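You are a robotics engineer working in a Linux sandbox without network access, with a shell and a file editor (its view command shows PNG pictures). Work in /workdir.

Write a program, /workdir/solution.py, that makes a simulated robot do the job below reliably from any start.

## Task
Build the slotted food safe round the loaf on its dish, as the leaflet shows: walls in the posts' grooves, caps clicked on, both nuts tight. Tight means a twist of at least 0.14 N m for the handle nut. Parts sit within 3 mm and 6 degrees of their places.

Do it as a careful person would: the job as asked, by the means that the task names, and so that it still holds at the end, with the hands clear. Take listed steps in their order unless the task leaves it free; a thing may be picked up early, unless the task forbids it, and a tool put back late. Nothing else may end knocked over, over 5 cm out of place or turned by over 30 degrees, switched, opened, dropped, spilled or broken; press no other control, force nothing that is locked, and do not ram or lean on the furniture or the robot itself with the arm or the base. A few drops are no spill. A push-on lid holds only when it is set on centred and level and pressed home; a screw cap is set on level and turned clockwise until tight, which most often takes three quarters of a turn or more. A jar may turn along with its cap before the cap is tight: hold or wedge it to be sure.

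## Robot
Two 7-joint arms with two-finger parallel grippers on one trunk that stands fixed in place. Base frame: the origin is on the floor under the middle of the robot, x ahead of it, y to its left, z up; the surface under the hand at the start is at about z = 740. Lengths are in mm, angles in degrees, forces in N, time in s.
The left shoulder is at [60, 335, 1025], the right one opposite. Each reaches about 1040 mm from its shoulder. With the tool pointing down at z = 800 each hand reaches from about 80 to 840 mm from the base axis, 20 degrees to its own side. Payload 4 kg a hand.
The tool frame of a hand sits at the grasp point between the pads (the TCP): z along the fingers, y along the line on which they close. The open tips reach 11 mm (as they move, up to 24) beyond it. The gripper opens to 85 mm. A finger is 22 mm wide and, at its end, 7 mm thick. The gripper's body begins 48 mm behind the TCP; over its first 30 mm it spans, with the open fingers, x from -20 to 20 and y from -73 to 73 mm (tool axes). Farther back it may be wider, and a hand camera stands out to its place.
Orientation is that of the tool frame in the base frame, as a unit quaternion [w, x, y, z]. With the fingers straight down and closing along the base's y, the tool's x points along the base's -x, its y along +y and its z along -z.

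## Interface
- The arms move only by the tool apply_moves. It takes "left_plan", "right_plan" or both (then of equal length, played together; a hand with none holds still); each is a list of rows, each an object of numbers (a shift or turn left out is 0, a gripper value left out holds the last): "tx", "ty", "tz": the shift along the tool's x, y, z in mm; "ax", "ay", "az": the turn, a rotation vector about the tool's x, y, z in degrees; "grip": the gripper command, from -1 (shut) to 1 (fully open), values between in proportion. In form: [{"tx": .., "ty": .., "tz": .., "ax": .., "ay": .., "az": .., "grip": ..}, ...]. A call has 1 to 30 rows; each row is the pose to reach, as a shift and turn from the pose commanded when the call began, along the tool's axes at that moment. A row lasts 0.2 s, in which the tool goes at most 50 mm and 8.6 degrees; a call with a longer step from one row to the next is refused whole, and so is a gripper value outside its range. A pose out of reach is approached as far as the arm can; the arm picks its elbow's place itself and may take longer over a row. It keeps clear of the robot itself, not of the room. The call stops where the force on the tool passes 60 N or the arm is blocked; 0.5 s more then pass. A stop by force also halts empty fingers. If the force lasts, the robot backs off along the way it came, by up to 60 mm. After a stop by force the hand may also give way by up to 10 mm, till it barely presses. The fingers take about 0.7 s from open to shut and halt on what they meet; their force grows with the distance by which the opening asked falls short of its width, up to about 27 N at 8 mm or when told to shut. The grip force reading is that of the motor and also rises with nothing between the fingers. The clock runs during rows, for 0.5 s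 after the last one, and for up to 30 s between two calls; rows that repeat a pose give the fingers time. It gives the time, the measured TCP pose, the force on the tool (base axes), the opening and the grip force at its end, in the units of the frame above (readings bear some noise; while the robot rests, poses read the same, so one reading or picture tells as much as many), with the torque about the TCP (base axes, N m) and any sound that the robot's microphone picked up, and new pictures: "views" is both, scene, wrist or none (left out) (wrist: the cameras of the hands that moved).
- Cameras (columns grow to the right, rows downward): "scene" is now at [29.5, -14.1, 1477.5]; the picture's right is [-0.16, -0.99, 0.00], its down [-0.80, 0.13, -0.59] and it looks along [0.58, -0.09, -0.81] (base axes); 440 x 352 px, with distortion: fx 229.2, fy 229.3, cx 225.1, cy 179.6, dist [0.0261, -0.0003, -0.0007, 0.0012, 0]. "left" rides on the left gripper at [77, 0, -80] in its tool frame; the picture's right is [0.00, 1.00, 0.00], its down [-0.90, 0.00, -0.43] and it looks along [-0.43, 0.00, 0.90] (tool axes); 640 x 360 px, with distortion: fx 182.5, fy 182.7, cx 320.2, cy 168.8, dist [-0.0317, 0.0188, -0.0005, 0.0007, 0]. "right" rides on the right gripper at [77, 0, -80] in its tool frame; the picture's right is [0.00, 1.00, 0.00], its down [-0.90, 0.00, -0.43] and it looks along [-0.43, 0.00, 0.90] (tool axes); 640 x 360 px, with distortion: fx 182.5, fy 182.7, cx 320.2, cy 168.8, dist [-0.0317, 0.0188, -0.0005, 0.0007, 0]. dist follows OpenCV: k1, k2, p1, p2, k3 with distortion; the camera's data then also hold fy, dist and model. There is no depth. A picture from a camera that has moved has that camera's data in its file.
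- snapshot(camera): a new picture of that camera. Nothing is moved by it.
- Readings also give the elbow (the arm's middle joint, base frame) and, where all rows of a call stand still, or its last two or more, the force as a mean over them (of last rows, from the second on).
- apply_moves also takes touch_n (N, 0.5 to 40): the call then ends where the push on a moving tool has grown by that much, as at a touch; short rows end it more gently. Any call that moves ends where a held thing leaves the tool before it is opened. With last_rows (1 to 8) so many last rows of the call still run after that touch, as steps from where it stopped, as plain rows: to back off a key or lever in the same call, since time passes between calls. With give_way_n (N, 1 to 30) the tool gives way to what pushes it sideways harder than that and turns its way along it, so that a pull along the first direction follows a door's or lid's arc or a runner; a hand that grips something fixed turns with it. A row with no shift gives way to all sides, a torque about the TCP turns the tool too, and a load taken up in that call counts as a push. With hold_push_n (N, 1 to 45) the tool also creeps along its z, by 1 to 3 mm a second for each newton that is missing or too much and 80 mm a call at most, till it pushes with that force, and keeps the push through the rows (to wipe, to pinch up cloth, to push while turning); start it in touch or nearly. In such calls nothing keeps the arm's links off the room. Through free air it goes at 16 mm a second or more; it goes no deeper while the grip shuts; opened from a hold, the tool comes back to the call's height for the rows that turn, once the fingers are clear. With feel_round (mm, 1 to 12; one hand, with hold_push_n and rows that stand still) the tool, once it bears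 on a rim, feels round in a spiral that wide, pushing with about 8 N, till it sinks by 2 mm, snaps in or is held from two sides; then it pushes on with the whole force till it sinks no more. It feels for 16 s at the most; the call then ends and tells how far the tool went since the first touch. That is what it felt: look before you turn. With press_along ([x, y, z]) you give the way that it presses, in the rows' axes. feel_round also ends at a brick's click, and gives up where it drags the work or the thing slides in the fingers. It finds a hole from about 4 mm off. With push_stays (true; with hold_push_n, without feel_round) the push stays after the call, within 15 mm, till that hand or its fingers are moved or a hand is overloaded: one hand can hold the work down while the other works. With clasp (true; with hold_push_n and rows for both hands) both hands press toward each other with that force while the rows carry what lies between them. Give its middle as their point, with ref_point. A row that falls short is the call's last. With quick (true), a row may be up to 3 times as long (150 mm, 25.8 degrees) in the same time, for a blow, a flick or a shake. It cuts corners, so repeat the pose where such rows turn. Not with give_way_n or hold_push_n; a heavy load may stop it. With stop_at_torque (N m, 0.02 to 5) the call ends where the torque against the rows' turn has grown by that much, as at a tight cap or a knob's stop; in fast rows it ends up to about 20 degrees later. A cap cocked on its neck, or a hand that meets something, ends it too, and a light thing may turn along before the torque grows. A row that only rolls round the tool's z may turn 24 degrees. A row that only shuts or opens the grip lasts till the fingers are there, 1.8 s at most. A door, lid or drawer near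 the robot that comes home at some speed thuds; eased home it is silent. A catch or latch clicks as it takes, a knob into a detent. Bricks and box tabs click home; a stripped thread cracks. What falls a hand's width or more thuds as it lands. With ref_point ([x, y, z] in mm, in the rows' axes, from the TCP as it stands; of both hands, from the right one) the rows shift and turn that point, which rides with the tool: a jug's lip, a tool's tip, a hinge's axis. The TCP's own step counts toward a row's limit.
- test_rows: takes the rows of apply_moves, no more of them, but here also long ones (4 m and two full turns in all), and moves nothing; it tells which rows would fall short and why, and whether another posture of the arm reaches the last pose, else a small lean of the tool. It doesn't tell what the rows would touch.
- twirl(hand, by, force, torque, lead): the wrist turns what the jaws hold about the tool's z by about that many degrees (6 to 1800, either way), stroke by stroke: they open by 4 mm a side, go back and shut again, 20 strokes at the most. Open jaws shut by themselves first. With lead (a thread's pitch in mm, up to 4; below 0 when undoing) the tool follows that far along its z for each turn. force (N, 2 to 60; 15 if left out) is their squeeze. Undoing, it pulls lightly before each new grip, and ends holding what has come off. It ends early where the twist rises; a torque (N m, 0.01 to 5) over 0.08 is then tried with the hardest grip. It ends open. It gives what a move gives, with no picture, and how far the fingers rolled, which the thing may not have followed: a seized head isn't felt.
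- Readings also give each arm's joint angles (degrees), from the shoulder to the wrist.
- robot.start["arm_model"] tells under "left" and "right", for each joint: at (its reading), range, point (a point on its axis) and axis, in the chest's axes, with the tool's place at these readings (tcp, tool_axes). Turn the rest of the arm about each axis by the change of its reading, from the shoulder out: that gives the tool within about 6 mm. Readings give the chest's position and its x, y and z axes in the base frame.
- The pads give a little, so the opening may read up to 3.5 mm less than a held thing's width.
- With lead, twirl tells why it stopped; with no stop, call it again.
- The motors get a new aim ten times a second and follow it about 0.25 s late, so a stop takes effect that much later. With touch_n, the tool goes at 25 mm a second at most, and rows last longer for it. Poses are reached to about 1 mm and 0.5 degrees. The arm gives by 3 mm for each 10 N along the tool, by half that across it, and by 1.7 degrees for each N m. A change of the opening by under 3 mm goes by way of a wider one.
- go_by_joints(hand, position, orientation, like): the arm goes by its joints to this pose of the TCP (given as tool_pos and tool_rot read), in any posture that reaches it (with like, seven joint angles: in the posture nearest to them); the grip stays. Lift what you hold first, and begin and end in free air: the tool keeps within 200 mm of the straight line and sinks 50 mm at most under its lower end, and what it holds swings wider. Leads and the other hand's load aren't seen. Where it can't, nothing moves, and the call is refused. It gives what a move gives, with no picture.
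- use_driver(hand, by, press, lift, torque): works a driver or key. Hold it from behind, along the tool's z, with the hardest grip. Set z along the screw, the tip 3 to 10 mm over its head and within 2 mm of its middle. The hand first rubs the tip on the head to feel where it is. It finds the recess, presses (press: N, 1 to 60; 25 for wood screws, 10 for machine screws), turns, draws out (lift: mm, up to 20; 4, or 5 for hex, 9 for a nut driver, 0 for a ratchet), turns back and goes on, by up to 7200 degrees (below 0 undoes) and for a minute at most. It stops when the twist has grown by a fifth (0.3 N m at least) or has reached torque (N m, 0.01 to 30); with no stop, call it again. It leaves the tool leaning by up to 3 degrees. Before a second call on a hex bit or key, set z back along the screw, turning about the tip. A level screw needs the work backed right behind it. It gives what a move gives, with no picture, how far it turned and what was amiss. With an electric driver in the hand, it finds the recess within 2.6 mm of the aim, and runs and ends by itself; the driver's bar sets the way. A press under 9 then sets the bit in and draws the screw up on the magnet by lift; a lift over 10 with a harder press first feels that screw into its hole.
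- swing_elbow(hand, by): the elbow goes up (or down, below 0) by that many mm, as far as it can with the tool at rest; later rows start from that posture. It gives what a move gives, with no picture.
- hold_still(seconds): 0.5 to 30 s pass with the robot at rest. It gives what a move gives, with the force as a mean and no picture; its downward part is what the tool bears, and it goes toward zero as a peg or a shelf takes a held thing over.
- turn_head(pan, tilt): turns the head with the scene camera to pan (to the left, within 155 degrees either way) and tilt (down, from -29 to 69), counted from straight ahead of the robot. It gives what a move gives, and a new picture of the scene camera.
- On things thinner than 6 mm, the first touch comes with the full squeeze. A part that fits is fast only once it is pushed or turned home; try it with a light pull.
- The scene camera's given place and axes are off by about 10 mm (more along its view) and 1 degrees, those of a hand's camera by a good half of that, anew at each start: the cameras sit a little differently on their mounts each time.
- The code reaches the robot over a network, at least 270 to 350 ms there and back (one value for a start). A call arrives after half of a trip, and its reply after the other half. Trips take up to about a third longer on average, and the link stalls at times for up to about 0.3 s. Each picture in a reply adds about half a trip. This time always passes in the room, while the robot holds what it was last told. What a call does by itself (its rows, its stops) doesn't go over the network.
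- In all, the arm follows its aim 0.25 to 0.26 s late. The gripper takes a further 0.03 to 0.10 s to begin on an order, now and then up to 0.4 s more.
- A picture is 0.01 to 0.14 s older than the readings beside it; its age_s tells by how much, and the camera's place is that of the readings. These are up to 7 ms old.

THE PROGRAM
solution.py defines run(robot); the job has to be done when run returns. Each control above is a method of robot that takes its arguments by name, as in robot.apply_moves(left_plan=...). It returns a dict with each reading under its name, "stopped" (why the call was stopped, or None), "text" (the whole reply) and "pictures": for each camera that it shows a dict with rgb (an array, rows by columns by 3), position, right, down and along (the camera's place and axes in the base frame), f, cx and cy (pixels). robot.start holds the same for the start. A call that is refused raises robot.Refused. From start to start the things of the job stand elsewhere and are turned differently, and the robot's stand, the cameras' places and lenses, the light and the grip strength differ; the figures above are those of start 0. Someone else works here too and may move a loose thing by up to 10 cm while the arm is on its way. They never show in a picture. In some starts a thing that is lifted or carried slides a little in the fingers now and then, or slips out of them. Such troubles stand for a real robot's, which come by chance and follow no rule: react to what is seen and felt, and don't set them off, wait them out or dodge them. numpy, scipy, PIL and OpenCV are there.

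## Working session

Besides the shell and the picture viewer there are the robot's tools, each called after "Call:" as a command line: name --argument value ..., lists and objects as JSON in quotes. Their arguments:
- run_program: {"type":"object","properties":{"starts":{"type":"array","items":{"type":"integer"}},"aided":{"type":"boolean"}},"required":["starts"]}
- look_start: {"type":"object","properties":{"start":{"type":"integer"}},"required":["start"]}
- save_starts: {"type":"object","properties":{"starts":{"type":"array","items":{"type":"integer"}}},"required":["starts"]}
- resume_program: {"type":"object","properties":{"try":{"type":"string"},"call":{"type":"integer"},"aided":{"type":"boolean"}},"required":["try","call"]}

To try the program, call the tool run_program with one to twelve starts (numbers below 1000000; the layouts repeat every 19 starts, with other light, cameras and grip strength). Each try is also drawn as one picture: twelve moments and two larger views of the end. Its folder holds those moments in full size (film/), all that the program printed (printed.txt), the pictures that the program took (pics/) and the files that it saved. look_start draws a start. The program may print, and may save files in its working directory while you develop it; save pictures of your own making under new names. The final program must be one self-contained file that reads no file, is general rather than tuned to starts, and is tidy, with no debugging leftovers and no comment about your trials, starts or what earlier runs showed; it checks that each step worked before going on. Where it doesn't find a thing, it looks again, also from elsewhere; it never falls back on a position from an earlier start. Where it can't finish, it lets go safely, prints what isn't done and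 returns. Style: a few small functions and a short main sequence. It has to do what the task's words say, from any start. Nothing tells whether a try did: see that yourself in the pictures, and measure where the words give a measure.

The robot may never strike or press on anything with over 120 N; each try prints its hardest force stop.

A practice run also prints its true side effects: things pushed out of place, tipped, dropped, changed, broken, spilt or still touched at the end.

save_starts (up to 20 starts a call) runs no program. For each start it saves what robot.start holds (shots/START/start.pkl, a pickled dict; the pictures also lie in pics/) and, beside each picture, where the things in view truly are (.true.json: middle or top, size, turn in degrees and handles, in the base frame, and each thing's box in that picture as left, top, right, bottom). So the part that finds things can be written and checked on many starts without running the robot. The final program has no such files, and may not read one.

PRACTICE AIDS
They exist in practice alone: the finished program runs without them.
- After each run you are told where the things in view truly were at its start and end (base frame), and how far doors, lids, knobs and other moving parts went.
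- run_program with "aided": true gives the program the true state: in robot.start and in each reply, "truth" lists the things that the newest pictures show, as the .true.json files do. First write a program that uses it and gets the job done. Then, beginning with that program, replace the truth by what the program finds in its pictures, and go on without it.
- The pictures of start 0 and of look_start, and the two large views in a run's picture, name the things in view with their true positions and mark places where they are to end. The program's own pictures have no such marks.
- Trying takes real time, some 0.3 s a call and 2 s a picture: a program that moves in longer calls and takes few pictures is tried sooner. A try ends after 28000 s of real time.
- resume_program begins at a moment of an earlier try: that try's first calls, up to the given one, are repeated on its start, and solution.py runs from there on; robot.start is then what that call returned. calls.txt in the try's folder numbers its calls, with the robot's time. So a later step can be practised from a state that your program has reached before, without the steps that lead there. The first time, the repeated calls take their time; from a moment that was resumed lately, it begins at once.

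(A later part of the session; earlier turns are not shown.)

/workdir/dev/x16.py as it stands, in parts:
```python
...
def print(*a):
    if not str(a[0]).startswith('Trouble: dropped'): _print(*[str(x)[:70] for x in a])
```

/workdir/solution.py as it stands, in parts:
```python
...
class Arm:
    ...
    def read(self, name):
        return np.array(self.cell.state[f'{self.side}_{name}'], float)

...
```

View /workdir/v/a.png

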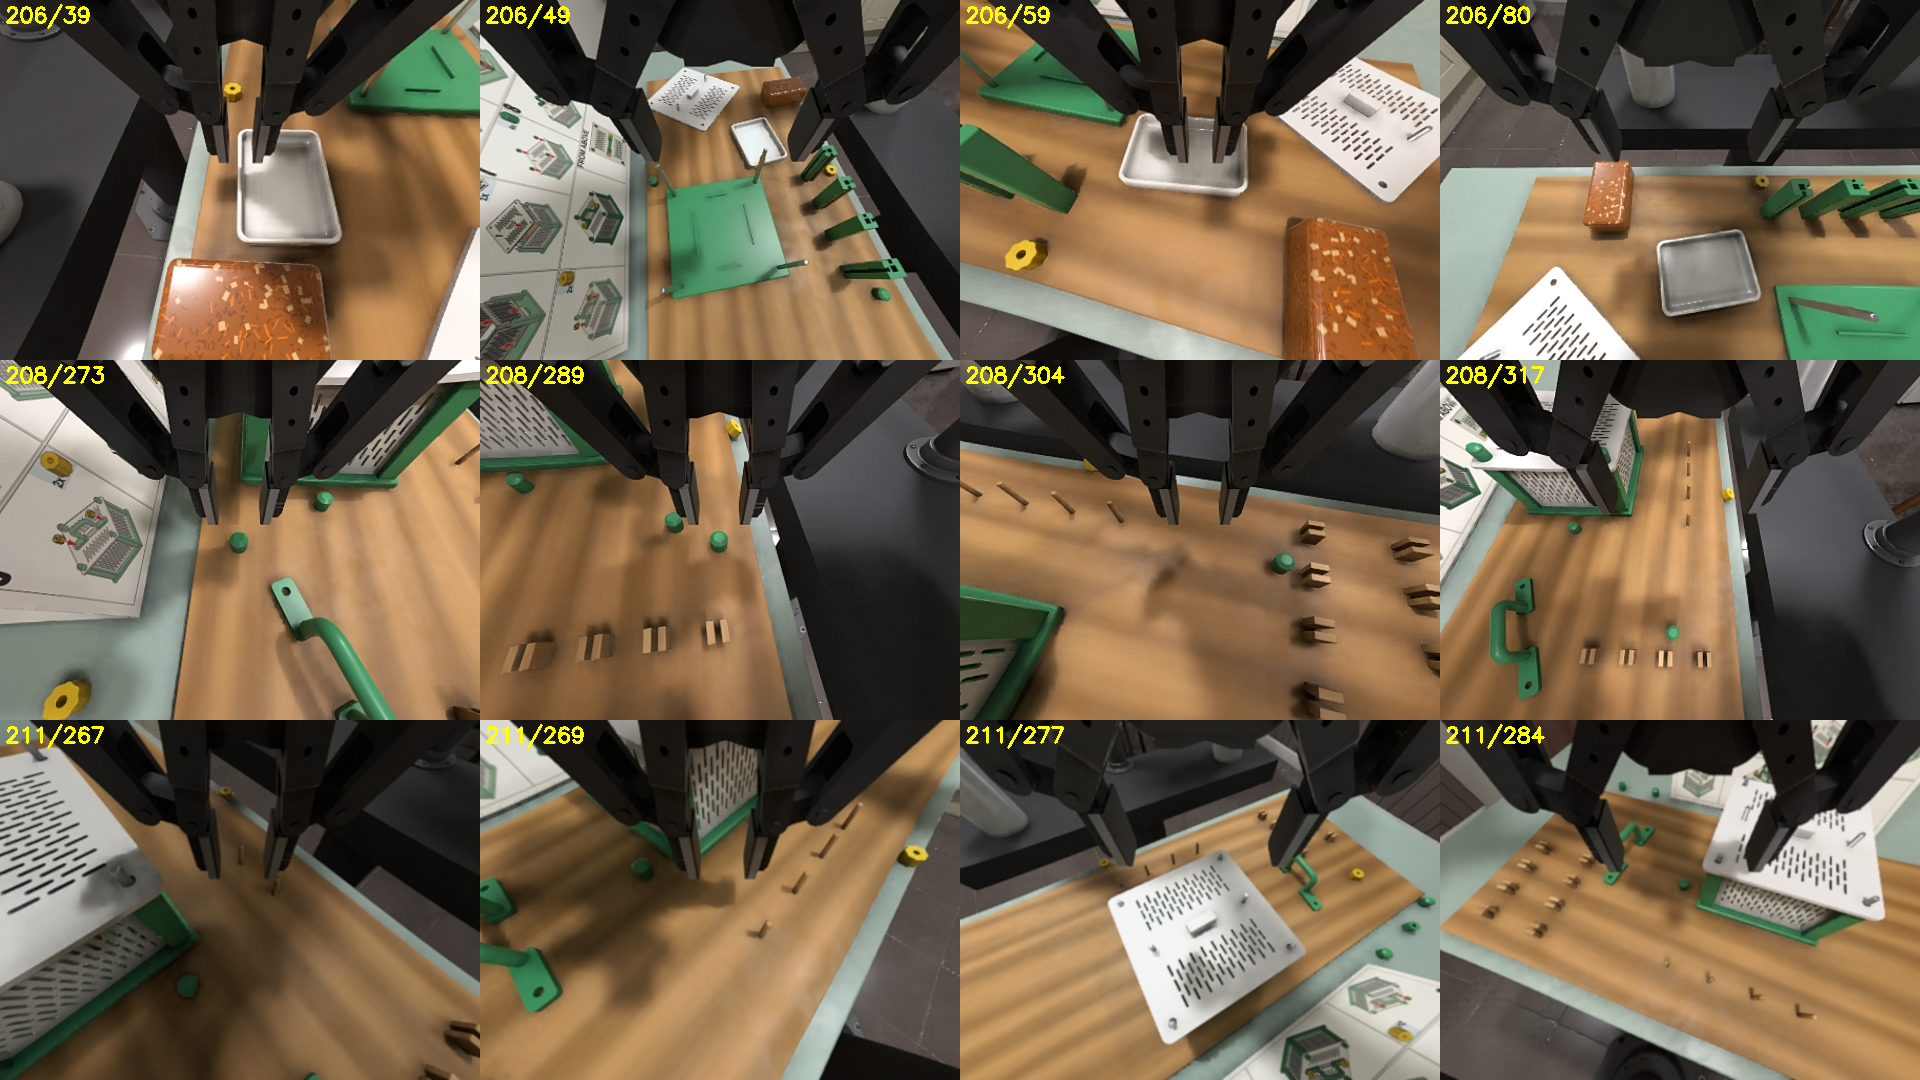

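```bash
cd /workdir && cmp solution.py runs/044_start200/solution.py && echo "same as the one that ran"; sed -n 1,95p solution.py; python3 - <<'EOF'
import ast,re,collections
src=open('/workdir/solution.py').read(); t=ast.parse(src)
words=collections.Counter(re.findall(r'[A-Za-z_]\w*',src))
defs=set()
for n in ast.walk(t):
    if isinstance(n,(ast.FunctionDef,ast.ClassDef)): defs.add(n.name)
    elif isinstance(n,ast.Name) and isinstance(n.ctx,ast.Store): defs.add(n.id)
    elif isinstance(n,ast.alias): defs.add((n.asname or n.name).split('.')[0])
    elif isinstance(n,ast.arg): defs.add(n.arg)
print('used once:',[d for d in defs if words[d]<2])
print('longest functions:',sorted(((n.end_lineno-n.lineno+1,n.name) for n in ast.walk(t) if isinstance(n,ast.FunctionDef)),reverse=True)[:5])
EOF
grep -n -i -E 'open\(|pickle|truth|print\(|debug|trial|start [0-9]|TODO|imwrite|\.save' solution.py
```

```text
same as the one that ran
"""Builds the slotted food safe round the loaf, in the order of the leaflet."""
import contextlib
import itertools
from dataclasses import dataclass, replace
from functools import cache, cached_property

import cv2
import numpy as np
from scipy.optimize import least_squares, linear_sum_assignment
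from scipy.spatial.distance import cdist
from scipy.spatial.transform import Rotation

UP = np.array([0.0, 0.0, 1.0])


class Trouble(Exception):
    """A step did not work out."""


# ---------------------------------------------------------------- poses (4 x 4 matrices; mm and degrees)

def pose(shift=(0, 0, 0), turn=(0, 0, 0)):
    T = np.eye(4)
    T[:3, :3] = Rotation.from_rotvec(np.radians(np.asarray(turn, float))).as_matrix()
    T[:3, 3] = shift
    return T


def flat(point, yaw=0.0):
    return pose(point, (0, 0, yaw))


def inv(T):
    return np.linalg.inv(T)


def carry(T, points):
    return np.asarray(points, float) @ T[:3, :3].T + T[:3, 3]


def turn_of(T):
    return np.degrees(Rotation.from_matrix(T[:3, :3]).as_rotvec())


def as_row(T):
    return np.r_[T[:3, 3], turn_of(T)]


def yaw_of(T):
    return float(np.degrees(np.arctan2(T[1, 0], T[0, 0])))


def tilt_of(T):
    return between(T[:3, 2], UP)


def wrap(angle, period=360.0):
    return (angle + period / 2) % period - period / 2


def norm(v):
    return float(np.linalg.norm(v))


def between(a, b):
    return np.degrees(np.arctan2(np.linalg.norm(np.cross(a, b), axis=-1), (a * b).sum(-1)))


def gap(A, B):
    """Level distance between two poses."""
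    return norm((A - B)[:2, 3])


def moved(T, shift):
    return pose(shift) @ T


def raised(T, height):
    return moved(T, height * UP)


def withdrawn(T, distance):
    """The tool pose, moved as steeply upward as it can go with something between the open fingers."""
    way = UP - T[:3, 1] * T[2, 1]
    return moved(T, way / norm(way) * distance)


def turned(T, turn, point):
    """The pose, turned about a point by a rotation vector of the base frame."""
    return pose(point, turn) @ moved(T, -np.asarray(point, float))


def pointing_down(point, yaw=0.0, lean=0.0):
    """Tool pose; at yaw 0 the camera is on the robot's side, and a lean above 0 lowers it."""
    return flat(point, yaw) @ pose(turn=(0, 180 - lean, 0))
used once: []
longest functions: [(33, 'fit'), (24, 'sight'), (23, 'build'), (23, 'bring'), (20, 'route')]
1627:            print(f'Trouble: {trouble}')
1639:    cell, todo = Cell(robot), list(PLACES)
1642:        while todo:
1643:            build(cell, todo[0])
1644:            todo.pop(0)
1645:        print('The safe is built, and both nuts are tight.')
1647:        print(f'Not done: {", ".join(kind.name for kind in todo)} ({trouble})')
```

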